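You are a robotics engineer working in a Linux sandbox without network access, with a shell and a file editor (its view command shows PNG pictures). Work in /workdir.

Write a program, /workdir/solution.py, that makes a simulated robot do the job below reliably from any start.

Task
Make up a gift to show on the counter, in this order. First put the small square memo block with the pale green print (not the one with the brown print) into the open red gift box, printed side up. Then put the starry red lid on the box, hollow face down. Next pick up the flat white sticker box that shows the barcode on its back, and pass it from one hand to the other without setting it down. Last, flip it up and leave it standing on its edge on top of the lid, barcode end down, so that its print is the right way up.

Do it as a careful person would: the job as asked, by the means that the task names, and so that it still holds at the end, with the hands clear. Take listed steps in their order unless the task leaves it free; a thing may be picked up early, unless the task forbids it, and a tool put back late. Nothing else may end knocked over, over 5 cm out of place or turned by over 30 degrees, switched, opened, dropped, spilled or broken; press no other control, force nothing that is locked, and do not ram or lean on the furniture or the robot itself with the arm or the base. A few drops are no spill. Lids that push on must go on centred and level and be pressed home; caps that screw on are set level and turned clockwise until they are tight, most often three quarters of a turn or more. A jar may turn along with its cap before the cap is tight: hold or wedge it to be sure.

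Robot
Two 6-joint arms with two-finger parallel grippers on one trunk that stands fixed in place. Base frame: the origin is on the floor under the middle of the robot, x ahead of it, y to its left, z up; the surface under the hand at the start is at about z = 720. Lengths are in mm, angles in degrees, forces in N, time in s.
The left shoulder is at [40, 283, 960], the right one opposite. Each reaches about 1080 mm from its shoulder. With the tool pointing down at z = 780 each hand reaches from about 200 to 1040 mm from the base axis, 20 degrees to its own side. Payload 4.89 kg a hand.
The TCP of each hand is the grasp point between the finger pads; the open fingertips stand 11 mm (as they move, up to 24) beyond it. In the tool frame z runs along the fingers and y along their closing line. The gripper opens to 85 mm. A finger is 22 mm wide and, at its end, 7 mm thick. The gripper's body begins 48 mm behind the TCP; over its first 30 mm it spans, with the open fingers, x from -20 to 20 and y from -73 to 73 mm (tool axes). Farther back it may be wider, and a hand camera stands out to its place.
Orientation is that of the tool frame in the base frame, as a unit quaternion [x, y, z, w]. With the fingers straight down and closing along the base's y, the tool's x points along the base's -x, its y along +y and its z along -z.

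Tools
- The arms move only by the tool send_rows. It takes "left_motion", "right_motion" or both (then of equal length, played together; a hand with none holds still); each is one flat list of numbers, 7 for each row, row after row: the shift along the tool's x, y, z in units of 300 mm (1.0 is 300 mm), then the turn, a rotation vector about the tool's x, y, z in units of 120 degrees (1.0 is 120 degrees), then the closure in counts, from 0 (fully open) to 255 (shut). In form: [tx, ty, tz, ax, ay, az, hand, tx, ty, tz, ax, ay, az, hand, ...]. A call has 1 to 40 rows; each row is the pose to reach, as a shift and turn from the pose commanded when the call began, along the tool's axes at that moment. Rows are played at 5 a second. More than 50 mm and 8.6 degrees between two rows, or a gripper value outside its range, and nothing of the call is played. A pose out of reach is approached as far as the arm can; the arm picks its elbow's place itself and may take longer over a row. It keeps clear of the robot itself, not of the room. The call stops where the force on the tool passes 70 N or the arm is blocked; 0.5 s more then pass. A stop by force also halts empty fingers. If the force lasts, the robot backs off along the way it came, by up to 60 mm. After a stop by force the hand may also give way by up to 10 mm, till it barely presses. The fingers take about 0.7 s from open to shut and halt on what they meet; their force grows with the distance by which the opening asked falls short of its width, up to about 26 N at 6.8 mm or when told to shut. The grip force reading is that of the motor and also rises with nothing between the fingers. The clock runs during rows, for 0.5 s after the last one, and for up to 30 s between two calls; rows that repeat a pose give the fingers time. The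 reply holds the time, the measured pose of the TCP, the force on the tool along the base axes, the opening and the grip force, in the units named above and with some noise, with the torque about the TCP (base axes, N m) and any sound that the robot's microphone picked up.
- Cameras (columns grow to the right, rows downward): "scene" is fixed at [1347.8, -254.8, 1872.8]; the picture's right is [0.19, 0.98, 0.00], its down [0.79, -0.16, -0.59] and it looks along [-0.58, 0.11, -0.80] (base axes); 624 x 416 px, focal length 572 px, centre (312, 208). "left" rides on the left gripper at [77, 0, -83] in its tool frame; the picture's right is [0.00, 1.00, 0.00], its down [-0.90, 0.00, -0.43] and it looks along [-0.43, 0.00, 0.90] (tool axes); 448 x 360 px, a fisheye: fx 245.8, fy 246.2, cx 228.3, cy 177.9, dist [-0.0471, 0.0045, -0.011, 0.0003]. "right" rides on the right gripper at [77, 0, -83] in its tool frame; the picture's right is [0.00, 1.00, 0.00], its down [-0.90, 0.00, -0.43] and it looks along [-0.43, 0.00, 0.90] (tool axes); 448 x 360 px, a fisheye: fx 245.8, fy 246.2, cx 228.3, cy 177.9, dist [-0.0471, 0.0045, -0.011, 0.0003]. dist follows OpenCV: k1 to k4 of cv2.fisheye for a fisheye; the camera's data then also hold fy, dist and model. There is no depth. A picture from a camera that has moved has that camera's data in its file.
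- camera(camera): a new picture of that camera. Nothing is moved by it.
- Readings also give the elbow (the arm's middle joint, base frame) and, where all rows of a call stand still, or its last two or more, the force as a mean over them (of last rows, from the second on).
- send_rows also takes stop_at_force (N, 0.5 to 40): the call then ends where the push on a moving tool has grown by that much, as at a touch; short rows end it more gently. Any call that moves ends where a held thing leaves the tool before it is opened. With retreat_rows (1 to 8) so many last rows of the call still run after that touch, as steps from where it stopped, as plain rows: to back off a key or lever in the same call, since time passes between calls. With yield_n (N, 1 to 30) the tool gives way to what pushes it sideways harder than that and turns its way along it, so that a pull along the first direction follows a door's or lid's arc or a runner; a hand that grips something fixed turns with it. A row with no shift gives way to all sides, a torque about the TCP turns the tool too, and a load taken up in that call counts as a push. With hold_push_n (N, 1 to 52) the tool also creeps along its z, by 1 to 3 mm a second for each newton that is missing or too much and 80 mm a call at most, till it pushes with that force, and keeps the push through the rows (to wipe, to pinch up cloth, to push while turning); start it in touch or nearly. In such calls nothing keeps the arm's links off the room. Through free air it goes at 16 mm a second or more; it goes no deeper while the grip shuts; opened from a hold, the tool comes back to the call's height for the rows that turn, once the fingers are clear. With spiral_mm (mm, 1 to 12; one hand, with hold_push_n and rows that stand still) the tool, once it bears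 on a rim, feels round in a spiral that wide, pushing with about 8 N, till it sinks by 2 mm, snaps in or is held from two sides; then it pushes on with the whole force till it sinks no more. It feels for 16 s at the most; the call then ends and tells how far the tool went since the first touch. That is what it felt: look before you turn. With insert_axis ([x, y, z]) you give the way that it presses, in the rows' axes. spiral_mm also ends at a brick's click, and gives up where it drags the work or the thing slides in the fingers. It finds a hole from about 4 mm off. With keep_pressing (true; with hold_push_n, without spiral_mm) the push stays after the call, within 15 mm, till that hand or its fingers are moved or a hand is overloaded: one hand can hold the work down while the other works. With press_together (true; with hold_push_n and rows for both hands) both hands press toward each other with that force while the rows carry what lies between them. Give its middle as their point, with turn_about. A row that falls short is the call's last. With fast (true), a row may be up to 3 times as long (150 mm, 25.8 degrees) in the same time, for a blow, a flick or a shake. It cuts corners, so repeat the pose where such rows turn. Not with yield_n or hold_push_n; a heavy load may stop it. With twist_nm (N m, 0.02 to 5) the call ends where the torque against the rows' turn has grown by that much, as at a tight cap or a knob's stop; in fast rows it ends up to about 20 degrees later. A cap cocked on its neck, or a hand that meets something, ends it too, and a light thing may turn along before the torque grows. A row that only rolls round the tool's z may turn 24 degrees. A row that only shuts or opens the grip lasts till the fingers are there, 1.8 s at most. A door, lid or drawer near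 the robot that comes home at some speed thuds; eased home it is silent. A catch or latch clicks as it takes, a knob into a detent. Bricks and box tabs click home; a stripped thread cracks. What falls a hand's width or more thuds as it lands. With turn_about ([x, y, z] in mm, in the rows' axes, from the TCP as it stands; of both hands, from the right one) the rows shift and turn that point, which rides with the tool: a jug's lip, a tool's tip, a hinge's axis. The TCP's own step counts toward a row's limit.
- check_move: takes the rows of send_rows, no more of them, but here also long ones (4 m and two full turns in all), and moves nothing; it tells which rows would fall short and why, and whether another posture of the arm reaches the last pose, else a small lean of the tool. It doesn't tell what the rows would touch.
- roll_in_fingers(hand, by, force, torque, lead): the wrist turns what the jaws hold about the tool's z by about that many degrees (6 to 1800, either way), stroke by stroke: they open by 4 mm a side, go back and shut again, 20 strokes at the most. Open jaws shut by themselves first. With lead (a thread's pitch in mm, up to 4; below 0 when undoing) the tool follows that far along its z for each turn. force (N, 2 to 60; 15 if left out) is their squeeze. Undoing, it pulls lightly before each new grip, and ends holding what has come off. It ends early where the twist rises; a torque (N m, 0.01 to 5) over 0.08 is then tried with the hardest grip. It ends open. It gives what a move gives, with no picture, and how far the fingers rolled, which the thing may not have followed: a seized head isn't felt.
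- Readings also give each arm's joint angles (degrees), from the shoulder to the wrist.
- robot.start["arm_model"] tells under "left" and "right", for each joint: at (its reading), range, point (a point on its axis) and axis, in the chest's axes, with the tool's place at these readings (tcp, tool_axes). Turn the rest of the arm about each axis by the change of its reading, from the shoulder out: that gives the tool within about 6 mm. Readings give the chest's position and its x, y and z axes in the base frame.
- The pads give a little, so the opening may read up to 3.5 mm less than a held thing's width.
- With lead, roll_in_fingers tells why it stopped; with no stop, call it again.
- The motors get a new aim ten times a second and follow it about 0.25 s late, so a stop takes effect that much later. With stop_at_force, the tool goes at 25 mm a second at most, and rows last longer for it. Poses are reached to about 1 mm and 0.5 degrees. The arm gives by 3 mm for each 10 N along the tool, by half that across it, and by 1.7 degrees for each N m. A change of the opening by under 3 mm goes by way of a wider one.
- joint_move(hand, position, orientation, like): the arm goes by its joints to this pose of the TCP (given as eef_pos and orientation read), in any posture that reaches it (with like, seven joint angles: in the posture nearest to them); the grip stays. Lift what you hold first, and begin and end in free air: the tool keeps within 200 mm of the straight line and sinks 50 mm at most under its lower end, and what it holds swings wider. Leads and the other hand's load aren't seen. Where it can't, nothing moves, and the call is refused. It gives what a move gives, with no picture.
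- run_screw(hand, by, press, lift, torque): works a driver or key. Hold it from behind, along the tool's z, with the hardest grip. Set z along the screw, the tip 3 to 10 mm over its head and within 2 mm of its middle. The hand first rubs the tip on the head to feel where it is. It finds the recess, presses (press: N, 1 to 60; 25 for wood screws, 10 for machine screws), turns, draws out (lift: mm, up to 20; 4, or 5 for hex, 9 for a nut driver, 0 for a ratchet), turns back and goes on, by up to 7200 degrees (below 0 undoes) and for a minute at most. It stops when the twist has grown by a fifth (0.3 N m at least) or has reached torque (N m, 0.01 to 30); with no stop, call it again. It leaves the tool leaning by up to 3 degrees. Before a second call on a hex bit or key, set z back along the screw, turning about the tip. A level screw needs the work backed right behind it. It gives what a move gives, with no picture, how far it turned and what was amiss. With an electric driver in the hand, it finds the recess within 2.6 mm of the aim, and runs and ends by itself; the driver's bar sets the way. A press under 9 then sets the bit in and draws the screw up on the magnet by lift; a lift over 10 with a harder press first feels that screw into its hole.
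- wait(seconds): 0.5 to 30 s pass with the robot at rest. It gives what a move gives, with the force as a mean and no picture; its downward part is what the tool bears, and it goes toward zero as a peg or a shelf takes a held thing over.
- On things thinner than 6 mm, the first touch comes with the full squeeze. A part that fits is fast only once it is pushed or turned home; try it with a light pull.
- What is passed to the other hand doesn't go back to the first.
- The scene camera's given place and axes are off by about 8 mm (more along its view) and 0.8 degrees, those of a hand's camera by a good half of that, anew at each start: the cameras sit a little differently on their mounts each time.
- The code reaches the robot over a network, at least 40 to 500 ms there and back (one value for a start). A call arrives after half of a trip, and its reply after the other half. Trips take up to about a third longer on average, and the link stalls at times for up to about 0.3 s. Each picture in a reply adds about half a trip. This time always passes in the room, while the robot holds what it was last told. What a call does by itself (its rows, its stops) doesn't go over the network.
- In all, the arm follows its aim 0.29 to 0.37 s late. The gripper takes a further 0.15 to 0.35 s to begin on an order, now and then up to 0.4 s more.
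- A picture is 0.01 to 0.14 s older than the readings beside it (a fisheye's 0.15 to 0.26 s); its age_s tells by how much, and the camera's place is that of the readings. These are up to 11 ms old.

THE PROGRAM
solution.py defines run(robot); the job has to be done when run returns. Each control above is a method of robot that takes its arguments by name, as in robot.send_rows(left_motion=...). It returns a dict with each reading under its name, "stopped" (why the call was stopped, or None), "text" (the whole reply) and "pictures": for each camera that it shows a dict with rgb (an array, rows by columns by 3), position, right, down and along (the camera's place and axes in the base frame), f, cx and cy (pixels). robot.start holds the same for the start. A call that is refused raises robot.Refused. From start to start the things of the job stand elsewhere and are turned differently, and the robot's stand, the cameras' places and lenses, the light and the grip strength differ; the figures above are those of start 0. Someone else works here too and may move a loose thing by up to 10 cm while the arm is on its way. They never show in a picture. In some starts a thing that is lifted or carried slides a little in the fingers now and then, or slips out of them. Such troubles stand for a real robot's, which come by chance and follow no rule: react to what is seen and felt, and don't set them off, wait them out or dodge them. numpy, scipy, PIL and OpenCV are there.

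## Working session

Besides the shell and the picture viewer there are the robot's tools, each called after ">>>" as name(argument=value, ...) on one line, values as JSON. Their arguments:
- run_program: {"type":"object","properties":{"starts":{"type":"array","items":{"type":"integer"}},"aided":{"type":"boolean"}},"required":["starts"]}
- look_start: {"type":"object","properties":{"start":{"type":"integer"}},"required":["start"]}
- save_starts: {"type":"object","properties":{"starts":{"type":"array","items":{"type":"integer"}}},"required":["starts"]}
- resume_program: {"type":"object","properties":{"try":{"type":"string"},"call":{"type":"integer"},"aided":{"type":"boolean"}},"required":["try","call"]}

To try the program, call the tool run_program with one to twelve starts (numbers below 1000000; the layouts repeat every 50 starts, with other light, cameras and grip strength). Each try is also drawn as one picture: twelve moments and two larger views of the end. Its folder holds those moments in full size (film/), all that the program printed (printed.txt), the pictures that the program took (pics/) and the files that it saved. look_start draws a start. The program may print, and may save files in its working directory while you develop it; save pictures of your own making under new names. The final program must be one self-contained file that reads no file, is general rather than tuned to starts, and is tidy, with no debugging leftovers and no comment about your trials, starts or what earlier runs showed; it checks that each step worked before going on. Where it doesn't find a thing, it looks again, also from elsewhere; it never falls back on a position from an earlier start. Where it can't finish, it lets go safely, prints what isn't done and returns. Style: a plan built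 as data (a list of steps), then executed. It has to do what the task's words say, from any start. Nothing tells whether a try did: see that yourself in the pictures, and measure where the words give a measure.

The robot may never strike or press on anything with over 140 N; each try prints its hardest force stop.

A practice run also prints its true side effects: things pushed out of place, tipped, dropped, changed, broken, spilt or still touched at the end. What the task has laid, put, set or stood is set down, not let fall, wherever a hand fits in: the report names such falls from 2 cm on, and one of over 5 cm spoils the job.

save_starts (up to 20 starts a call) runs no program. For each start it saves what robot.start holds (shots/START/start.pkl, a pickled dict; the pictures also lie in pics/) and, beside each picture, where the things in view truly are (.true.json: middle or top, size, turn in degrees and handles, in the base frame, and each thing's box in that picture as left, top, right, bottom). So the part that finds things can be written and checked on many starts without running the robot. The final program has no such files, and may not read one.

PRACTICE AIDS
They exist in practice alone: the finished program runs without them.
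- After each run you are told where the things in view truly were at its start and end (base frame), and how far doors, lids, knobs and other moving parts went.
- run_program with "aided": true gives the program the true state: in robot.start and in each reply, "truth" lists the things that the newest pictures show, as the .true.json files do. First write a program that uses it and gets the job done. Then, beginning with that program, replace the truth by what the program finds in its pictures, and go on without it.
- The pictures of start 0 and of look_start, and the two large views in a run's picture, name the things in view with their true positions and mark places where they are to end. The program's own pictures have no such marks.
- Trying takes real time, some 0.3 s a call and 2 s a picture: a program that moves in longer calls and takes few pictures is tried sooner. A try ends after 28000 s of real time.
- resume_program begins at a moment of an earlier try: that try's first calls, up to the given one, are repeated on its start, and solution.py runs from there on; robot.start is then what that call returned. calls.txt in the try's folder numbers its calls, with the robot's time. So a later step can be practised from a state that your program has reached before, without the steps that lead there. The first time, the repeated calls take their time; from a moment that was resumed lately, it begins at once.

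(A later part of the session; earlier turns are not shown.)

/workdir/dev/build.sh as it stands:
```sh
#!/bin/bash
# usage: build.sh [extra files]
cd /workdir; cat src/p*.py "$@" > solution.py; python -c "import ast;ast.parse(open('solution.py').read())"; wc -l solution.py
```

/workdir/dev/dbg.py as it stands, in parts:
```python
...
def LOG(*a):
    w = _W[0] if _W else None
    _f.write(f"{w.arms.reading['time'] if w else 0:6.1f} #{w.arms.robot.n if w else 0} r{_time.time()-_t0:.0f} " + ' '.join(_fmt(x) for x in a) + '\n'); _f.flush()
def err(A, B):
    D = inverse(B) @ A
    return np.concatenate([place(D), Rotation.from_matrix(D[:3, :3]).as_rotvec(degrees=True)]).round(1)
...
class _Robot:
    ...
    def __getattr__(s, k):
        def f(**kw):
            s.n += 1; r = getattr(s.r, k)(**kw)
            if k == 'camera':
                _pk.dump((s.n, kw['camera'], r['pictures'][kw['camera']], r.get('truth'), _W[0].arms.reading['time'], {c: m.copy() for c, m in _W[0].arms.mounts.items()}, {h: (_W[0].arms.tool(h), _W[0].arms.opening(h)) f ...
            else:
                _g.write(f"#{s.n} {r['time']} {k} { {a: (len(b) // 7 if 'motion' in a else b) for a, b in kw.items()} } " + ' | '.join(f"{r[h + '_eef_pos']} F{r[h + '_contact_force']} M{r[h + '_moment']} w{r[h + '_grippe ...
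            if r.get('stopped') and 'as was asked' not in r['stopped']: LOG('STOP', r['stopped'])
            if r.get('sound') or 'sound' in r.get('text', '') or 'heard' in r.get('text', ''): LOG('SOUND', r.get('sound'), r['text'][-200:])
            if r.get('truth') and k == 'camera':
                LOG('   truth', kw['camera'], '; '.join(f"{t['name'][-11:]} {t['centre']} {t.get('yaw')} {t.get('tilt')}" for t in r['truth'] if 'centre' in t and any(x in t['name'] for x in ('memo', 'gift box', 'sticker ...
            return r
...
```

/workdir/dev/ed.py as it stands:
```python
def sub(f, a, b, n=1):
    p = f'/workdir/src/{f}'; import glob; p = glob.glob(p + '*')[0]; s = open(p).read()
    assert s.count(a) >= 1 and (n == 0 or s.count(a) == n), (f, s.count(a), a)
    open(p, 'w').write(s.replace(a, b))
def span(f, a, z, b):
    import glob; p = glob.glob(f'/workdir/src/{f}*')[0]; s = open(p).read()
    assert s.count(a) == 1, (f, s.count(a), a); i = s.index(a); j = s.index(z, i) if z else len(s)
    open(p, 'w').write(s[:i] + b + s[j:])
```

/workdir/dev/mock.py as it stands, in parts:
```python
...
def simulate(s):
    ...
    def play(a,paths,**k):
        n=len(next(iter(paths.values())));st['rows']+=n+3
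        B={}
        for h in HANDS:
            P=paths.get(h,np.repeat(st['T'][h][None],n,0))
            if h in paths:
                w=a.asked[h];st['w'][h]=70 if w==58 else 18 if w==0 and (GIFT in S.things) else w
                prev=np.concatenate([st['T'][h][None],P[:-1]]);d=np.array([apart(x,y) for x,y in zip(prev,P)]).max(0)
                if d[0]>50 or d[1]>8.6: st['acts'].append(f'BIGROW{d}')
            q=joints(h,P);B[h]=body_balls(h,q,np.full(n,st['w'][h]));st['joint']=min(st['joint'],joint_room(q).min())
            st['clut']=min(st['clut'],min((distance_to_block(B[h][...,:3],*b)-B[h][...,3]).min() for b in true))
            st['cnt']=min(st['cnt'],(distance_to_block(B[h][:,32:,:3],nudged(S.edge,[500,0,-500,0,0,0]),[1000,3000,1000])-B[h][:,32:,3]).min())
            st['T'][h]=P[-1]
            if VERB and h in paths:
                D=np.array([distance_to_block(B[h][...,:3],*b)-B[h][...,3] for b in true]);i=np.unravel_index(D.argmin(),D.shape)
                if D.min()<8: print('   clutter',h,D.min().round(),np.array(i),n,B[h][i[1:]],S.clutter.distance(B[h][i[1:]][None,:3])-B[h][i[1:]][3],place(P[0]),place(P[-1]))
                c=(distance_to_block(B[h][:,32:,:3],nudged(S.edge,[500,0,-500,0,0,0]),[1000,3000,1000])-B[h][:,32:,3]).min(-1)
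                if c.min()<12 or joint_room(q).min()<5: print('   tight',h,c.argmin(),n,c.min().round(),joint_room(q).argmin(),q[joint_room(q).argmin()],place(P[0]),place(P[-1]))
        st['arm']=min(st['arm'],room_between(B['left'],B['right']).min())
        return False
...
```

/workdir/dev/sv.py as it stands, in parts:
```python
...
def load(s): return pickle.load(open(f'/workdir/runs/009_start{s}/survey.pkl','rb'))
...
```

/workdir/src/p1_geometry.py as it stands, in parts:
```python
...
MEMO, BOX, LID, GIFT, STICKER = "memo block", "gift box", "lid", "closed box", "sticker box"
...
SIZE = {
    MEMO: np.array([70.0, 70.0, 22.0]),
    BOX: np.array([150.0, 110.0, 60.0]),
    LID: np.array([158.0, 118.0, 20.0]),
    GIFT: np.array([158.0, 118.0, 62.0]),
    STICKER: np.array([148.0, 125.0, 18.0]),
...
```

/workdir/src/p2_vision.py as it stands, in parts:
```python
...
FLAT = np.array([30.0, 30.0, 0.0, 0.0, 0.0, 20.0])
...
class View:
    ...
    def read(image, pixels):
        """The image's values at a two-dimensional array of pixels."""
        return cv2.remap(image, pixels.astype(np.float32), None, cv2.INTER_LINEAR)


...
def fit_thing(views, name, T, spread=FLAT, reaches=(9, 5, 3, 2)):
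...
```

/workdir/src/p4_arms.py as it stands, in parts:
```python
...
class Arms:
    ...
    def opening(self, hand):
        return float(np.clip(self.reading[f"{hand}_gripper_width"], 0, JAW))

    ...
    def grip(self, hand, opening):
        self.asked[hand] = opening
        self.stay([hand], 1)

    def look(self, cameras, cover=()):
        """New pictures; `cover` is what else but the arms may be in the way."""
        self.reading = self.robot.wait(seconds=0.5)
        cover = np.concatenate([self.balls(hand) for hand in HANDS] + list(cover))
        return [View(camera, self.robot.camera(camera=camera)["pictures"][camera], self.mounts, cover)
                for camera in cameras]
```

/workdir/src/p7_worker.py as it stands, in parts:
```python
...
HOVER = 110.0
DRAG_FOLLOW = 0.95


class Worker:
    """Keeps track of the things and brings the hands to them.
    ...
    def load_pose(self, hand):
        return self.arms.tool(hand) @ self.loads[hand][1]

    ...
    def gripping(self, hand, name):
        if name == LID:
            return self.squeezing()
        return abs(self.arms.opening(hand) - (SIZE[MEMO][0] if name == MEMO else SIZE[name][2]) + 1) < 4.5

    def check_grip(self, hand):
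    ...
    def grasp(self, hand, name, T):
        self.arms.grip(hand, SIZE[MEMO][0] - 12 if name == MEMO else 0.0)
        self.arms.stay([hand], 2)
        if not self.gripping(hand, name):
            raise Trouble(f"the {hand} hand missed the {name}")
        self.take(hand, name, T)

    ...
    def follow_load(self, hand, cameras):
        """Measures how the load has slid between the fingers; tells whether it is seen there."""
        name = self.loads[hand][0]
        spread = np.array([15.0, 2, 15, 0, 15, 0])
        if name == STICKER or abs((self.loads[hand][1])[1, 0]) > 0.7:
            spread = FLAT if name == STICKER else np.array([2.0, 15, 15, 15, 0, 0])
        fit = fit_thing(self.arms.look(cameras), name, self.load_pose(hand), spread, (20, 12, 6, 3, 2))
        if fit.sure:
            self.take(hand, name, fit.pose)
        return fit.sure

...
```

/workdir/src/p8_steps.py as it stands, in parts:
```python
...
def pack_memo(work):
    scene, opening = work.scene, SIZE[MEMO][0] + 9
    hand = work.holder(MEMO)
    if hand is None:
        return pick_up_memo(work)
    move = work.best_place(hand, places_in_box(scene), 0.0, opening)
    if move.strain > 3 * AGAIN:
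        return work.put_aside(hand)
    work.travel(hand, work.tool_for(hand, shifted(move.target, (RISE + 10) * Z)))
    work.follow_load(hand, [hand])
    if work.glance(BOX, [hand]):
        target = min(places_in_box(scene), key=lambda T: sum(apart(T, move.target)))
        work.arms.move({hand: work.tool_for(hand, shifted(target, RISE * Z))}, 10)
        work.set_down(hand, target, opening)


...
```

View /workdir/runs/014_start3/film.png

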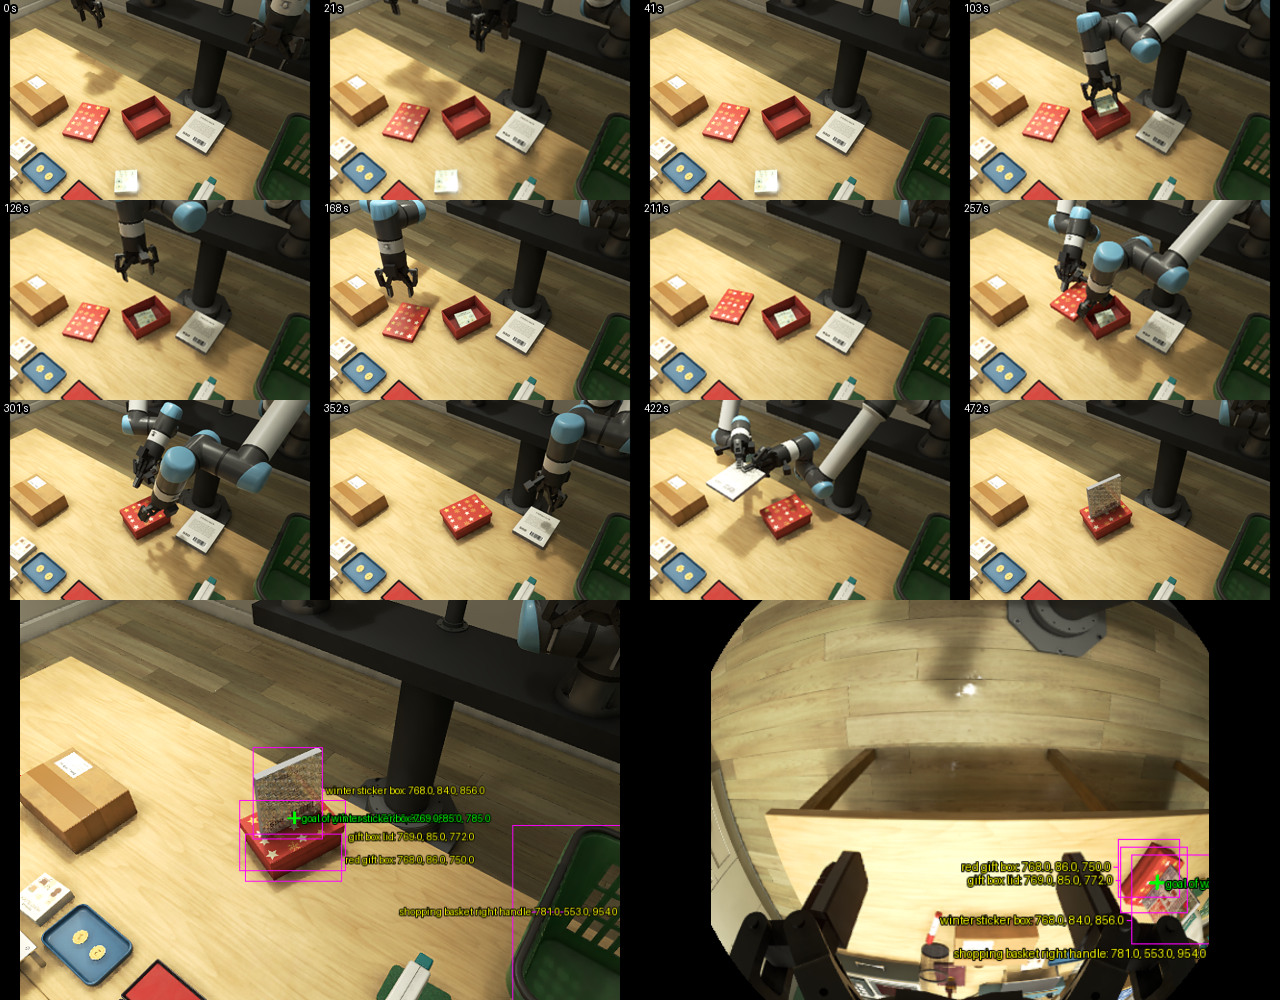

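```bash
cd /workdir; export OMP_NUM_THREADS=1; for r in 014_start3 014_start0 014_start2 014_start15 013_start6; do echo $r; n=$(grep -E "grasp +(left|right) sticker" runs/$r/log.txt | tail -1 | sed 's/.*#\([0-9]*\) .*/\1/'); for k in $((n-2)) $((n-1)) $n $((n+1)); do grep "^#$k " runs/$r/rows.txt | sed 's/ q\[[^]]*\]//g' | cut -c1-260; done; done; sed -n '174,179p' runs/014_start3/calls.txt | cut -c1-400
```

```text
014_start3
#175 418.4 send_rows {'left_motion': 15, 'stop_at_force': 5} [792.9, -47.5, 928.3] F[-0.2, 0.2, 0.6] M[0.03, -0.01, -0.03] w43.9 | [795.7, -90.2, 929.5] F[-0.3, -0.5, -0.7] M[-0.04, 0.02, -0.01] w14.8 
#176 421.0 send_rows {'left_motion': 1} [792.9, -47.6, 928.9] F[-0.5, 0.0, 0.5] M[-0.05, 0.06, 0.15] w12.6 | [795.7, -90.2, 929.3] F[0.8, -0.4, -2.3] M[-0.09, -0.04, -0.14] w12.5 
#177 422.2 send_rows {'left_motion': 2} [792.9, -47.6, 928.9] F[-0.6, 0.4, 0.6] M[-0.1, -0.18, 0.07] w12.6 | [795.7, -90.2, 929.2] F[-0.1, 1.0, -1.0] M[-0.02, 0.17, -0.04] w12.5 
#178 423.9 send_rows {'right_motion': 1} [793.0, -47.7, 928.6] F[-0.1, 0.6, 0.5] M[0.0, 0.05, -0.01] w12.6 | [795.7, -90.3, 929.2] F[-0.4, -0.1, -0.2] M[0.03, -0.01, -0.02] w44.4 
014_start0
#195 451.6 send_rows {'left_motion': 15, 'stop_at_force': 5} [770.2, -49.6, 930.5] F[0.0, 0.0, -0.8] M[-0.04, 0.0, 0.02] w44.5 | [732.7, -89.8, 930.2] F[0.2, 0.6, -0.2] M[0.0, 0.05, 0.02] w17.6 
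#196 453.0 send_rows {'left_motion': 1} [770.4, -50.0, 930.2] F[0.2, 0.1, 0.1] M[0.25, -0.04, 0.12] w15.7 | [732.7, -89.8, 930.2] F[0.9, 0.7, 0.5] M[-0.21, 0.08, -0.09] w15.5 
#197 454.2 send_rows {'left_motion': 2} [770.4, -49.9, 930.2] F[0.6, 0.4, 0.5] M[0.21, 0.01, -0.01] w15.1 | [732.7, -89.7, 930.2] F[-0.2, -0.1, 0.6] M[-0.14, 0.03, 0.03] w15.1 
#198 455.7 send_rows {'right_motion': 1} [770.4, -49.9, 930.2] F[-0.7, 0.0, -0.4] M[0.06, 0.03, 0.03] w15.5 | [732.7, -89.7, 930.2] F[0.0, 0.9, 0.6] M[0.02, 0.03, 0.01] w44.0 
014_start2
#170 436.9 send_rows {'left_motion': 16, 'stop_at_force': 5} [795.3, 36.0, 929.4] F[-0.5, -0.3, 0.1] M[-0.03, 0.02, 0.01] w43.5 | [805.7, -5.1, 928.9] F[0.0, 0.2, -1.0] M[-0.02, 0.05, 0.02] w17.6 
#171 439.1 send_rows {'left_motion': 1} [795.3, 36.0, 929.2] F[-0.2, -1.1, -0.8] M[-0.01, 0.09, 0.28] w16.0 | [805.7, -5.1, 929.0] F[-0.4, 0.0, -0.9] M[-0.02, -0.05, -0.23] w15.5 
#172 440.4 send_rows {'left_motion': 2} [795.3, 36.0, 929.2] F[-0.5, -1.0, 0.1] M[0.0, 0.04, -0.32] w16.0 | [805.7, -5.1, 929.0] F[0.0, -0.7, -0.2] M[0.03, 0.03, 0.22] w15.7 
#173 442.0 send_rows {'right_motion': 1} [795.3, 36.0, 929.1] F[-0.5, -0.1, -0.3] M[-0.02, 0.03, -0.01] w16.0 | [805.7, -5.1, 929.0] F[-0.7, -0.9, 0.5] M[0.01, 0.01, -0.03] w44.4 
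014_start15
#177 435.3 send_rows {'right_motion': 16, 'stop_at_force': 5} [682.0, 38.4, 929.9] F[-1.1, 0.1, -0.7] M[-0.02, 0.06, -0.01] w17.5 | [727.5, -7.3, 929.9] F[0.8, 0.0, 0.0] M[0.01, -0.02, -0.02] w43.5 
#178 437.5 send_rows {'right_motion': 1} [682.0, 38.4, 929.9] F[-1.3, 0.0, -0.6] M[0.01, 0.06, -0.03] w16.0 | [727.5, -7.4, 929.9] F[-0.1, 0.2, -0.4] M[0.01, -0.02, 0.04] w16.6 
#179 438.7 send_rows {'right_motion': 2} [682.0, 38.4, 929.9] F[0.0, 0.4, -0.1] M[-0.03, 0.05, -0.06] w16.0 | [727.5, -7.4, 930.0] F[0.1, 0.2, -0.4] M[0.0, 0.01, 0.06] w16.6 
#180 440.3 send_rows {'left_motion': 1} [682.0, 38.4, 929.9] F[-0.4, -0.1, 0.8] M[-0.02, -0.02, 0.02] w44.4 | [727.5, -7.4, 929.8] F[-0.4, -1.1, 1.0] M[-0.09, 0.01, -0.02] w16.6 
013_start6
#153 342.3 send_rows {'right_motion': 16, 'stop_at_force': 5} [682.6, 39.2, 928.1] F[-0.3, 0.3, -1.4] M[-0.01, 0.07, -0.02] w17.5 | [722.4, -1.5, 927.1] F[0.5, 0.2, 0.3] M[0.0, -0.01, 0.0] w44.0 
#154 344.5 send_rows {'right_motion': 1} [682.8, 39.3, 927.8] F[0.5, -0.5, -2.6] M[0.01, -0.02, -0.08] w15.5 | [722.4, -1.6, 927.4] F[0.6, -0.6, 2.0] M[0.05, 0.14, 0.09] w15.7 
#155 345.7 send_rows {'right_motion': 2} [682.8, 39.3, 927.8] F[0.0, 0.0, -2.4] M[0.11, 0.03, -0.01] w15.5 | [722.4, -1.6, 927.4] F[-0.9, -0.9, 1.3] M[-0.04, 0.1, 0.03] w15.7 
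#156 347.2 send_rows {'left_motion': 1} [682.7, 39.3, 928.2] F[0.1, 0.2, -0.8] M[-0.03, 0.02, -0.02] w44.4 | [722.4, -1.5, 927.0] F[0.4, 0.8, -0.2] M[-0.03, 0.02, 0.0] w15.7 
174 414.5 s send_rows
175 418.4 s send_rows
176 421.0 s send_rows
177 422.2 s send_rows
178 423.9 s send_rows
179 426.4 s send_rows
```

```bash
cd /workdir; grep -v truth runs/014_start0/log.txt | sed -n '2,/put the lid/p' | cut -c1-250; grep SOUND runs/014*/log.txt -A5 | grep -E "heard|SOUND" | cut -c1-100
```

```text
  40.6 #28 r144 ===== put the memo block into the gift box {lid:[[636.5, -379.3, 730.0] h61.0 z[0.0, 0.0, 1.0]],gift box:[[752.1, 29.8, 750.0] h93.4 z[0.0, 0.0, 1.0]],sticker box:[[639.4, 230.1, 729.0] h0.0 z[0.0, 0.0, 1.0]],memo block:[[859.3, 26.7,
  40.6 #28 r144 find_lost  -> None
  40.6 #28 r145 easiest take the memo block -> Move(0.64,put,memo block,{'left': ('[[0.0, 0.0, 9.3] h180.0 z[0.0, 0.0, -1.0]]', 80.0)},[[752.1, 29.8, 733.0] h-166.6 z[0.0, 0.0, 1.0]])
  73.0 #29 r185 travel  left [[859.3, 26.7, 850.3] h-179.7 z[0.0, 0.0, -1.0]] 85.00 -> None
  74.2 #32 r191 locate  memo block [left] -> True [[860.0, 27.2, 731.0] h0.2 z[0.0, 0.0, 1.0]]
  74.2 #32 r191 glance  memo block [left] -> True
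  79.7 #34 r198 feel_way  {left:[[860.0, 27.2, 740.3] h-179.8 z[0.0, 0.0, -1.0]]} -> None
  82.3 #36 r202 !! grasp  left memo block [[860.0, 27.2, 731.0] h0.2 z[0.0, 0.0, 1.0]] -> the left hand missed the memo block
  86.2 #38 r207 recover  -> None
  86.2 #38 r207 find_lost  -> None
  86.2 #38 r208 easiest take the memo block -> Move(0.76,put,memo block,{'right': ('[[-1.7, 0.0, 11.3] h180.0 z[0.21, 0.0, -0.98]]', 80.0)},[[752.1, 29.8, 733.0] h3.4 z[0.0, 0.0, 1.0]])
  92.6 #39 r217 travel  left [[430.0, 400.0, 1080.0] h180.0 z[0.0, 0.0, -1.0]] 85.00 -> None
  98.5 #40 r225 travel  right [[835.4, 27.1, 849.9] h-179.8 z[0.21, 0.0, -0.98]] 85.00 -> None
  99.7 #43 r232 locate  memo block [right] -> True [[907.0, -41.3, 731.0] h86.7 z[0.0, 0.0, 1.0]]
  99.7 #43 r232 glance  memo block [right] -> False
  99.7 #43 r232 find_lost  -> None
  99.7 #43 r232 easiest take the memo block -> Move(0.76,put,memo block,{'right': ('[[0.0, 1.7, 11.3] h90.0 z[-0.0, -0.21, -0.98]]', 80.0)},[[752.1, 29.8, 733.0] h93.4 z[0.0, 0.0, 1.0]])
 103.7 #44 r237 travel  right [[882.5, -39.8, 849.9] h176.7 z[0.21, -0.01, -0.98]] 85.00 -> None
 104.9 #47 r243 locate  memo block [right] -> True [[907.3, -41.4, 731.0] h87.0 z[0.0, 0.0, 1.0]]
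 104.9 #47 r243 glance  memo block [right] -> True
 110.3 #49 r249 feel_way  {right:[[905.6, -41.3, 742.3] h177.0 z[0.21, -0.01, -0.98]]} -> None
 112.9 #51 r255 grasp  right memo block [[907.3, -41.4, 731.0] h87.0 z[0.0, 0.0, 1.0]] -> None
 112.9 #52 r258 STOP stopped in row 8 (right hand): the held thing left the tool; the commanded pose is now the measured one
 119.0 #54 r263 recover  -> None
 122.7 #55 r268 travel  right [[794.1, -5.4, 944.8] h140.0 z[-0.13, 0.11, -0.98]] 85.00 -> None
 123.9 #57 r272 locate  gift box [right] -> True [[752.8, 30.6, 750.0] h92.7 z[0.0, 0.0, 1.0]]
 129.5 #58 r280 travel  right [[430.0, -400.0, 1080.0] h180.0 z[0.0, 0.0, -1.0]] 85.00 -> None
 136.5 #59 r289 travel  left [[769.1, -91.7, 980.6] h20.0 z[0.47, 0.17, -0.87]] 85.00 -> None
 144.8 #62 r303 travel  left [[430.0, 400.0, 1080.0] h180.0 z[0.0, 0.0, -1.0]] 85.00 -> None
 150.1 #63 r312 travel  right [[862.2, -57.8, 1016.7] h-160.0 z[0.16, 0.06, -0.98]] 85.00 -> None
 156.7 #66 r324 travel  right [[430.0, -400.0, 1080.0] h180.0 z[0.0, 0.0, -1.0]] 85.00 -> None
 157.9 #68 r329 locate  memo block [left,right,scene] -> True [[907.7, -42.5, 731.0] h-2.4 z[0.0, 0.0, 1.0]]
 157.9 #68 r329 find_lost  -> None
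 157.9 #68 r330 easiest take the memo block -> Move(0.85,put,memo block,{'right': ('[[-0.0, -3.3, 12.4] h-90.0 z[0.0, 0.41, -0.91]]', 80.0)},[[745.8, 30.3, 733.0] h-87.3 z[0.0, 0.0, 1.0]])
 165.3 #69 r341 travel  right [[905.7, -90.4, 843.9] h-92.4 z[0.02, 0.41, -0.91]] 85.00 -> None
 166.5 #72 r346 locate  memo block [right] -> True [[908.0, -42.4, 731.0] h-2.5 z[0.0, 0.0, 1.0]]
 166.5 #72 r346 glance  memo block [right] -> True
 172.2 #74 r352 feel_way  {right:[[907.9, -45.6, 743.4] h-92.5 z[0.02, 0.41, -0.91]]} -> None
 174.8 #76 r356 grasp  right memo block [[908.0, -42.4, 731.0] h-2.5 z[0.0, 0.0, 1.0]] -> None
 177.2 #77 r361 find_lost  -> None
 182.8 #78 r372 travel  right [[741.9, 30.3, 830.4] h-176.7 z[0.4, 0.02, -0.91]] -> None
 184.1 #80 r376 follow_load  right [right] -> False
 185.7 #83 r382 locate  gift box [right] -> True [[753.6, 29.7, 750.0] h93.5 z[0.0, 0.0, 1.0]]
 185.7 #83 r382 glance  gift box [right] -> True
 194.4 #86 r397 touch_down  right [[742.7, 29.3, 745.4] h-175.9 z[0.4, 0.02, -0.91]] 20 -> None
 203.1 #89 r410 travel  right [[781.0, -17.7, 944.8] h120.0 z[-0.09, 0.15, -0.98]] 85.00 -> None
 204.3 #91 r413 locate  gift box [right] -> True [[752.4, 30.6, 750.0] h92.9 z[0.0, 0.0, 1.0]]
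 204.3 #91 r413 ===== put the lid on the gift box {lid:[[636.5, -379.3, 730.0] h61.0 z[0.0, 0.0, 1.0]],gift box:[[752.4, 30.6, 750.0] h92.9 z[0.0, 0.0, 1.0]],sticker box:[[639.4, 230.1, 729.0] h0.0 z[0.0, 0.0, 1.0]]}
runs/014_start3/log.txt: 418.4 #176 r853 SOUND None  [429.9, -396.0, 1171.1]
runs/014_start3/log.txt-heard: crack
```

```bash
cd /workdir; for r in 014_start3 014_start0 014_start2 014_start15 013_start6; do echo $r; for n in $(grep -E " grasp +(left|right) " runs/$r/log.txt | grep -v '!!' | sed 's/.*#\([0-9]*\) .*/\1/'); do for k in $((n-1)) $n $((n+1)) $((n+2)); do grep "^#$k " runs/$r/rows.txt | grep -o ' w[0-9.]*' | tr -d '\n'; echo -n ' ;'; done; echo; done; done; python - <<'E'
import pickle
d=pickle.load(open('/workdir/shots/3/start.pkl','rb'));print([k for k in d]);print(d['text'][:1500])
E
```

```text
014_start3
 w70.0 w85.4 ; w70.0 w85.4 ; w70.0 w85.4 ; w70.0 w85.4 ;
 w84.6 w15.3 ; w84.6 w14.8 ; w84.6 w14.8 ; w84.6 w14.8 ;
 w12.6 w12.5 ; w12.6 w12.5 ; w12.6 w44.4 ; w12.6 w44.4 ;
014_start0
 w85.4 w70.0 ; w85.4 w70.0 ; w85.4 w58.1 ; w85.4 w78.2 ;
 w85.4 w69.9 ; w85.4 w69.9 ; w85.4 w69.9 ; w85.4 w69.9 ;
 w85.4 w17.6 ; w85.4 w17.6 ; w85.4 w17.6 ; w85.4 w17.6 ;
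 w15.7 w15.5 ; w15.1 w15.1 ; w15.5 w44.0 ; w15.5 w44.0 ;
014_start2
 w70.4 w85.1 ; w70.4 w85.1 ; w70.4 w85.1 ; w70.4 w85.1 ;
 w84.8 w17.6 ; w84.8 w17.6 ; w84.8 w17.6 ; w84.8 w17.6 ;
 w16.0 w15.5 ; w16.0 w15.7 ; w16.0 w44.4 ; w16.0 w44.4 ;
014_start15
 w69.8 w84.7 ; w69.8 w84.7 ; w69.8 w84.7 ; w69.8 w84.7 ;
 w17.5 w84.8 ; w17.5 w84.8 ; w17.5 w84.8 ; w17.5 w84.8 ;
 w16.0 w16.6 ; w16.0 w16.6 ; w44.4 w16.6 ; w44.4 w16.6 ;
013_start6
 w69.7 w85.0 ; w69.7 w85.0 ; w69.7 w85.0 ; w69.7 w85.0 ;
 w17.5 w85.1 ; w17.5 w85.1 ; w17.5 w85.1 ; w17.5 w85.1 ;
 w15.5 w15.7 ; w15.5 w15.7 ; w44.4 w15.7 ; w44.4 w15.7 ;
['stopped', 'text', 'time', 'left_eef_pos', 'left_orientation', 'left_contact_force', 'left_moment', 'left_gripper_width', 'left_gripper_force', 'left_joint angles', 'left_elbow', 'right_eef_pos', 'right_orientation', 'right_contact_force', 'right_moment', 'right_gripper_width', 'right_gripper_force', 'right_joint angles', 'right_elbow', 'chest position', 'chest axes', 'pictures', 'arm_model']
time: 0.0
left_eef_pos: [568.0, 381.8, 1033.0]
left_orientation: [0.0, 1.0, 0.0, 0.0]
left_contact_force: [0.8, 0.1, 0.2]
left_moment: [0.01, 0.04, -0.01]
left_gripper_width: 85.4
left_gripper_force: 0.0
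left_joint angles: [-11.0, 2.1, 0.0, 104.2, 106.3, 90.0, -11.0]
left_elbow: [75.9, 414.3, 1385.5]
right_eef_pos: [670.7, -255.5, 987.0]
right_orientation: [0.0, 1.0, 0.0, 0.0]
right_contact_force: [-0.3, -0.2, -0.6]
right_moment: [0.01, 0.0, 0.0]
right_gripper_width: 85.4
right_gripper_force: 0.1
right_joint angles: [2.9, 20.4, 0.0, 88.9, 109.3, 90.0, 2.9]
right_elbow: [206.6, -404.9, 1358.8]
chest position: [-0.0, -0.0, 960.1]
chest axes: [[1.0, -0.0002, 0.0], [0.0002, 1.0, 0.0], [0.0, 0.0, 1.0]]
```

```bash
cd /workdir; export OMP_NUM_THREADS=1 OPENBLAS_NUM_THREADS=1
cat > /tmp/e2.py <<'E'
exec(open('/workdir/dev/ed.py').read())
sub('p7','DRAG_FOLLOW = 0.95\n','''DRAG_FOLLOW = 0.95
# A thing's width between the fingers, and the opening asked for; the sticker box dents easily.
GRIP = {MEMO: (70.0, 58.0), STICKER: (18.0, 14.7)}
''')
sub('p7','''        return abs(self.arms.opening(hand) - (SIZE[MEMO][0] if name == MEMO else SIZE[name][2]) + 1) < 4.5
''','''        width, asked = GRIP[name]
        return asked + 1.2 < self.arms.opening(hand) < width + 3.5
''')
sub('p7','self.arms.grip(hand, SIZE[MEMO][0] - 12 if name == MEMO else 0.0)','self.arms.grip(hand, GRIP[name][1])')
span('p7','''        spread = np.array([15.0, 2, 15, 0, 15, 0])''','        if fit.sure:\n            self.take','''        fit = fit_thing(self.arms.look(cameras), name, self.load_pose(hand), FLAT, (20, 12, 6, 3, 2))
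        LOG("follow", err(fit.pose, self.load_pose(hand)), fit)
''')
sub('p8','    work.follow_load(hand, [hand])\n','')
E
python /tmp/e2.py
sed -i "s/ w{r\[h + '_gripper_width'\]} q/ w{r[h + '_gripper_width']} g{r[h + '_gripper_force']} q/" dev/dbg.py
sed -i "s/if r.get('sound') or 'sound' in r.get('text', '') or 'heard' in r.get('text', ''): LOG('SOUND', r.get('sound'), r\['text'\]\[-200:\])/if 'heard' in r.get('text', ''): LOG('SOUND', r['text'].split('heard')[-1][:60].strip())/" dev/dbg.py
sed -i 's/18 if w==0 and (GIFT in S.things) else w/18 if w==14.7 else w/' dev/mock.py
grep -n "SOUND\|gripper_force" dev/dbg.py | cut -c1-150; dev/build.sh dev/dbg.py; python dev/mock.py 3
```

```text
45:                _g.write(f"#{s.n} {r['time']} {k} { {a: (len(b) // 7 if 'motion' in a else b) for a, b in kw.items()} } " + ' | '.join(f"{r[h + '_e
47:            if 'heard' in r.get('text', ''): LOG('SOUND', r['text'].split('heard')[-1][:60].strip())
2007 solution.py
3 OK t248 cpu64 clut23 cnt24 arm0.8 jnt7 mem-putl:0.8 lid-slider:4.2 lid-putN:1.1 clo-pressl:0.1 sti-slidel:3.7 sti-pinchr:0.2 sti-pass:1.1 sti-pass:1.1 sti-putl:0.0
```

>>> run_program(starts=[3,1,4,5,7,8,9,10], aided=true)

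```text
start 3: the program ran to its end; ended at 466 s after 196 calls; force stops 0; side effects: none; picture: runs/015_start3/film.png
truly, at the start (base frame, mm): memo block middle [1000.0, 190.0, 731.0], turned 40.0 degrees; red gift box top [769.0, 86.0, 721.0], turned 160.0 degrees; gift box lid middle [908.0, -92.0, 730.0], turned 21.0 degrees; red gift box middle [769.0, 86.0, 750.0], turned 160.0 degrees; winter sticker box middle [691.0, 280.0, 729.0], turned -90.0 degrees; shopping basket right handle middle [781.0, 553.0, 954.0], turned to 90.0 degrees (shut 90.0, open -12.0); parcel middle [960.0, -320.0, 755.0], turned -93.0 degrees; marker pen middle [932.0, -475.0, 729.0], turned -15.0 degrees; shopping basket middle [780.0, 715.0, 835.0], turned -90.0 degrees
truly, at the end (base frame, mm): gift box lid middle [770.0, 85.0, 772.0], turned -20.0 degrees; red gift box middle [770.0, 85.0, 750.0], turned 160.0 degrees; winter sticker box middle [770.0, 85.0, 856.0], turned -20.0 degrees; shopping basket right handle middle [781.0, 553.0, 954.0], turned to 90.0 degrees (shut 90.0, open -12.0)
truly, parts that move: shopping basket right handle turns from 90 (shut) to -12 (open) degrees: 90 at the start, 90 to 90 on the way, 90 at the end; spray bottle trigger turns from 0 (shut) to 20 (open) degrees: -0 at the start, -0 to -0 on the way, -0 at the end; shopping basket left handle turns from 90 (shut) to -12 (open) degrees: 90 at the start, 90 to 90 on the way, 90 at the end; sealer arm turns from -18 (shut) to 0 (open) degrees: -18 at the start, -18 to -18 on the way, -18 at the end; embossing lever turns from -30 (shut) to 0 (open) degrees: -30 at the start, -30 to -30 on the way, -30 at the end
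The gift is made up.

start 1: the program ran to its end; ended at 458 s after 180 calls; force stops 0; side effects: none; picture: runs/015_start1/film.png
truly, at the start (base frame, mm): memo block middle [826.0, -62.0, 731.0], turned -81.0 degrees; red gift box top [878.0, 56.0, 721.0], turned 173.0 degrees; gift box lid middle [682.0, -393.0, 730.0], turned -170.0 degrees; red gift box middle [878.0, 56.0, 750.0], turned 173.0 degrees; winter sticker box middle [641.0, 230.0, 729.0], turned -90.0 degrees; parcel middle [910.0, -370.0, 755.0], turned -93.0 degrees; shopping basket right handle middle [731.0, 503.0, 954.0], turned to 90.0 degrees (shut 90.0, open -12.0); marker pen middle [882.0, -525.0, 729.0], turned -15.0 degrees
truly, at the end (base frame, mm): gift box lid middle [878.0, 55.0, 772.0], turned 173.0 degrees; red gift box middle [878.0, 56.0, 750.0], turned 173.0 degrees; winter sticker box middle [877.0, 54.0, 856.0], turned -7.0 degrees; shopping basket right handle middle [731.0, 503.0, 954.0], turned to 90.0 degrees (shut 90.0, open -12.0)
truly, parts that move: shopping basket right handle turns from 90 (shut) to -12 (open) degrees: 90 at the start, 90 to 90 on the way, 90 at the end; spray bottle trigger turns from 0 (shut) to 20 (open) degrees: -0 at the start, -0 to -0 on the way, -0 at the end; shopping basket left handle turns from 90 (shut) to -12 (open) degrees: 90 at the start, 90 to 90 on the way, 90 at the end; sealer arm turns from -18 (shut) to 0 (open) degrees: -18 at the start, -18 to -18 on the way, -18 at the end
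The gift is made up.

start 4: the program ran to its end; ended at 445 s after 176 calls; force stops 0; side effects: none; picture: runs/015_start4/film.png
truly, at the start (base frame, mm): memo block middle [768.0, 105.0, 731.0], turned -70.0 degrees; red gift box top [709.0, -132.0, 721.0], turned -65.0 degrees; gift box lid middle [700.0, -442.0, 730.0], turned 74.0 degrees; red gift box middle [709.0, -132.0, 750.0], turned -65.0 degrees; winter sticker box middle [641.0, 230.0, 729.0], turned -90.0 degrees; spray bottle trigger middle [928.0, 375.0, 945.0], turned to -0.0 degrees (shut 0.0, open 20.0); shopping basket right handle middle [731.0, 503.0, 954.0], turned to 90.0 degrees (shut 90.0, open -12.0); sponge middle [855.0, 370.0, 736.0]; spray bottle middle [965.0, 375.0, 855.0], turned 0.0 degrees; parcel middle [910.0, -370.0, 755.0], turned -93.0 degrees
truly, at the end (base frame, mm): gift box lid middle [708.0, -132.0, 772.0], turned 115.0 degrees; red gift box middle [709.0, -133.0, 750.0], turned -65.0 degrees; winter sticker box middle [708.0, -132.0, 856.0], turned -65.0 degrees; shopping basket right handle middle [731.0, 503.0, 954.0], turned to 90.0 degrees (shut 90.0, open -12.0)
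truly, parts that move: spray bottle trigger turns from 0 (shut) to 20 (open) degrees: -0 at the start, -0 to -0 on the way, -0 at the end; shopping basket right handle turns from 90 (shut) to -12 (open) degrees: 90 at the start, 90 to 90 on the way, 90 at the end; shopping basket left handle turns from 90 (shut) to -12 (open) degrees: 90 at the start, 90 to 90 on the way, 90 at the end
The gift is made up.

start 5: the program ran to its end; ended at 392 s after 176 calls; force stops 0; side effects: none; picture: runs/015_start5/film.png
truly, at the start (base frame, mm): memo block middle [920.0, -58.0, 731.0], turned -110.0 degrees; red gift box top [702.0, -63.0, 721.0], turned -87.0 degrees; gift box lid middle [718.0, -303.0, 730.0], turned -30.0 degrees; red gift box middle [702.0, -63.0, 750.0], turned -87.0 degrees; winter sticker box middle [691.0, 230.0, 729.0], turned -90.0 degrees; shopping basket right handle middle [781.0, 503.0, 954.0], turned to 90.0 degrees (shut 90.0, open -12.0); parcel middle [960.0, -370.0, 755.0], turned -93.0 degrees; spray bottle trigger middle [978.0, 375.0, 945.0], turned to -0.0 degrees (shut 0.0, open 20.0)
truly, at the end (base frame, mm): gift box lid middle [702.0, -64.0, 772.0], turned 92.0 degrees; red gift box middle [702.0, -64.0, 750.0], turned -87.0 degrees; winter sticker box middle [701.0, -64.0, 856.0], turned -88.0 degrees; shopping basket right handle middle [781.0, 503.0, 954.0], turned to 90.0 degrees (shut 90.0, open -12.0)
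truly, parts that move: shopping basket right handle turns from 90 (shut) to -12 (open) degrees: 90 at the start, 90 to 90 on the way, 90 at the end; spray bottle trigger turns from 0 (shut) to 20 (open) degrees: -0 at the start, -0 to -0 on the way, -0 at the end; shopping basket left handle turns from 90 (shut) to -12 (open) degrees: 90 at the start, 90 to 90 on the way, 90 at the end
The gift is made up.

start 7: the program ran to its end; ended at 502 s after 199 calls; force stops 0; side effects: none; picture: runs/015_start7/film.png
truly, at the start (base frame, mm): memo block middle [753.0, -131.0, 731.0], turned -134.0 degrees; red gift box top [610.0, -47.0, 721.0], turned 92.0 degrees; gift box lid middle [722.0, -342.0, 730.0], turned -168.0 degrees; red gift box middle [610.0, -47.0, 750.0], turned 92.0 degrees; winter sticker box middle [641.0, 230.0, 729.0], turned -90.0 degrees; shopping basket right handle middle [731.0, 503.0, 954.0], turned to 90.0 degrees (shut 90.0, open -12.0)
truly, at the end (base frame, mm): gift box lid middle [617.0, -51.0, 772.0], turned 98.0 degrees; red gift box middle [616.0, -50.0, 750.0], turned 96.0 degrees; winter sticker box middle [617.0, -50.0, 856.0], turned -82.0 degrees; shopping basket right handle middle [731.0, 503.0, 954.0], turned to 90.0 degrees (shut 90.0, open -12.0)
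truly, parts that move: shopping basket right handle turns from 90 (shut) to -12 (open) degrees: 90 at the start, 90 to 90 on the way, 90 at the end; spray bottle trigger turns from 0 (shut) to 20 (open) degrees: -0 at the start, -0 to -0 on the way, -0 at the end; shopping basket left handle turns from 90 (shut) to -12 (open) degrees: 90 at the start, 90 to 90 on the way, 90 at the end; embossing lever turns from -30 (shut) to 0 (open) degrees: -30 at the start, -30 to -30 on the way, -30 at the end
put the memo block into the gift box: a hand met something on its way
The gift is made up.

start 8: the program ran to its end; ended at 513 s after 213 calls; force stops 0; side effects: none; picture: runs/015_start8/film.png
truly, at the start (base frame, mm): memo block middle [946.0, -33.0, 731.0], turned 100.0 degrees; red gift box top [734.0, -105.0, 721.0], turned -86.0 degrees; gift box lid middle [658.0, -421.0, 730.0], turned -61.0 degrees; red gift box middle [734.0, -105.0, 750.0], turned -86.0 degrees; winter sticker box middle [641.0, 280.0, 729.0], turned -90.0 degrees; parcel middle [910.0, -320.0, 755.0], turned -93.0 degrees; marker pen middle [882.0, -475.0, 729.0], turned -15.0 degrees; shopping basket right handle middle [731.0, 553.0, 954.0], turned to 90.0 degrees (shut 90.0, open -12.0)
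truly, at the end (base frame, mm): gift box lid middle [733.0, -104.0, 772.0], turned -86.0 degrees; red gift box middle [734.0, -105.0, 750.0], turned -86.0 degrees; winter sticker box middle [733.0, -104.0, 856.0], turned -86.0 degrees; shopping basket right handle middle [731.0, 553.0, 954.0], turned to 90.0 degrees (shut 90.0, open -12.0)
truly, parts that move: shopping basket right handle turns from 90 (shut) to -12 (open) degrees: 90 at the start, 90 to 90 on the way, 90 at the end; spray bottle trigger turns from 0 (shut) to 20 (open) degrees: -0 at the start, -0 to -0 on the way, -0 at the end; shopping basket left handle turns from 90 (shut) to -12 (open) degrees: 90 at the start, 90 to 90 on the way, 90 at the end; sealer arm turns from -18 (shut) to 0 (open) degrees: -18 at the start, -18 to -18 on the way, -18 at the end; sealer time dial turns from -60 (shut) to 60 (open) degrees: -60 at the start, -60 to -60 on the way, -60 at the end
put the lid on the gift box: a hand met something on its way
The gift is made up.

start 9: the program ran to its end; ended at 560 s after 237 calls; force stops 0; side effects: none; picture: runs/015_start9/film.png
truly, at the start (base frame, mm): memo block middle [808.0, -151.0, 731.0], turned 40.0 degrees; red gift box top [631.0, 47.0, 721.0], turned -168.0 degrees; gift box lid middle [662.0, -450.0, 730.0], turned 172.0 degrees; red gift box middle [631.0, 47.0, 750.0], turned -168.0 degrees; winter sticker box middle [641.0, 230.0, 729.0], turned -90.0 degrees; shopping basket right handle middle [731.0, 503.0, 954.0], turned to 90.0 degrees (shut 90.0, open -12.0)
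truly, at the end (base frame, mm): gift box lid middle [632.0, 47.0, 772.0], turned -168.0 degrees; red gift box middle [630.0, 47.0, 750.0], turned -168.0 degrees; winter sticker box middle [631.0, 46.0, 856.0], turned -168.0 degrees; shopping basket right handle middle [731.0, 503.0, 954.0], turned to 90.0 degrees (shut 90.0, open -12.0)
truly, parts that move: shopping basket right handle turns from 90 (shut) to -12 (open) degrees: 90 at the start, 90 to 90 on the way, 90 at the end; spray bottle trigger turns from 0 (shut) to 20 (open) degrees: -0 at the start, -0 to -0 on the way, -0 at the end; shopping basket left handle turns from 90 (shut) to -12 (open) degrees: 90 at the start, 90 to 90 on the way, 90 at the end
put the lid on the gift box: a hand met something on its way
The gift is made up.

start 10: the program ran to its end; ended at 701 s after 255 calls; force stops 0; side effects: none; picture: runs/015_start10/film.png
truly, at the start (base frame, mm): memo block middle [808.0, -116.0, 731.0], turned 117.0 degrees; red gift box top [912.0, 80.0, 721.0], turned 48.0 degrees; gift box lid middle [754.0, -421.0, 730.0], turned 126.0 degrees; red gift box middle [912.0, 80.0, 750.0], turned 48.0 degrees; winter sticker box middle [691.0, 180.0, 729.0], turned -90.0 degrees; shopping basket right handle middle [781.0, 453.0, 954.0], turned to 90.0 degrees (shut 90.0, open -12.0); spray bottle trigger middle [978.0, 325.0, 945.0], turned to -0.0 degrees (shut 0.0, open 20.0); sponge middle [905.0, 320.0, 736.0]
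truly, at the end (base frame, mm): gift box lid middle [914.0, 82.0, 772.0], turned -132.0 degrees; red gift box middle [914.0, 81.0, 750.0], turned 48.0 degrees; winter sticker box middle [919.0, 83.0, 856.0], turned 33.0 degrees; shopping basket right handle middle [781.0, 453.0, 954.0], turned to 90.0 degrees (shut 90.0, open -12.0)
truly, parts that move: shopping basket right handle turns from 90 (shut) to -12 (open) degrees: 90 at the start, 90 to 90 on the way, 90 at the end; spray bottle trigger turns from 0 (shut) to 20 (open) degrees: -0 at the start, -0 to -0 on the way, -0 at the end; shopping basket left handle turns from 90 (shut) to -12 (open) degrees: 90 at the start, 90 to 90 on the way, 90 at the end
put the memo block into the gift box: a hand met something on its way
The gift is made up.
```

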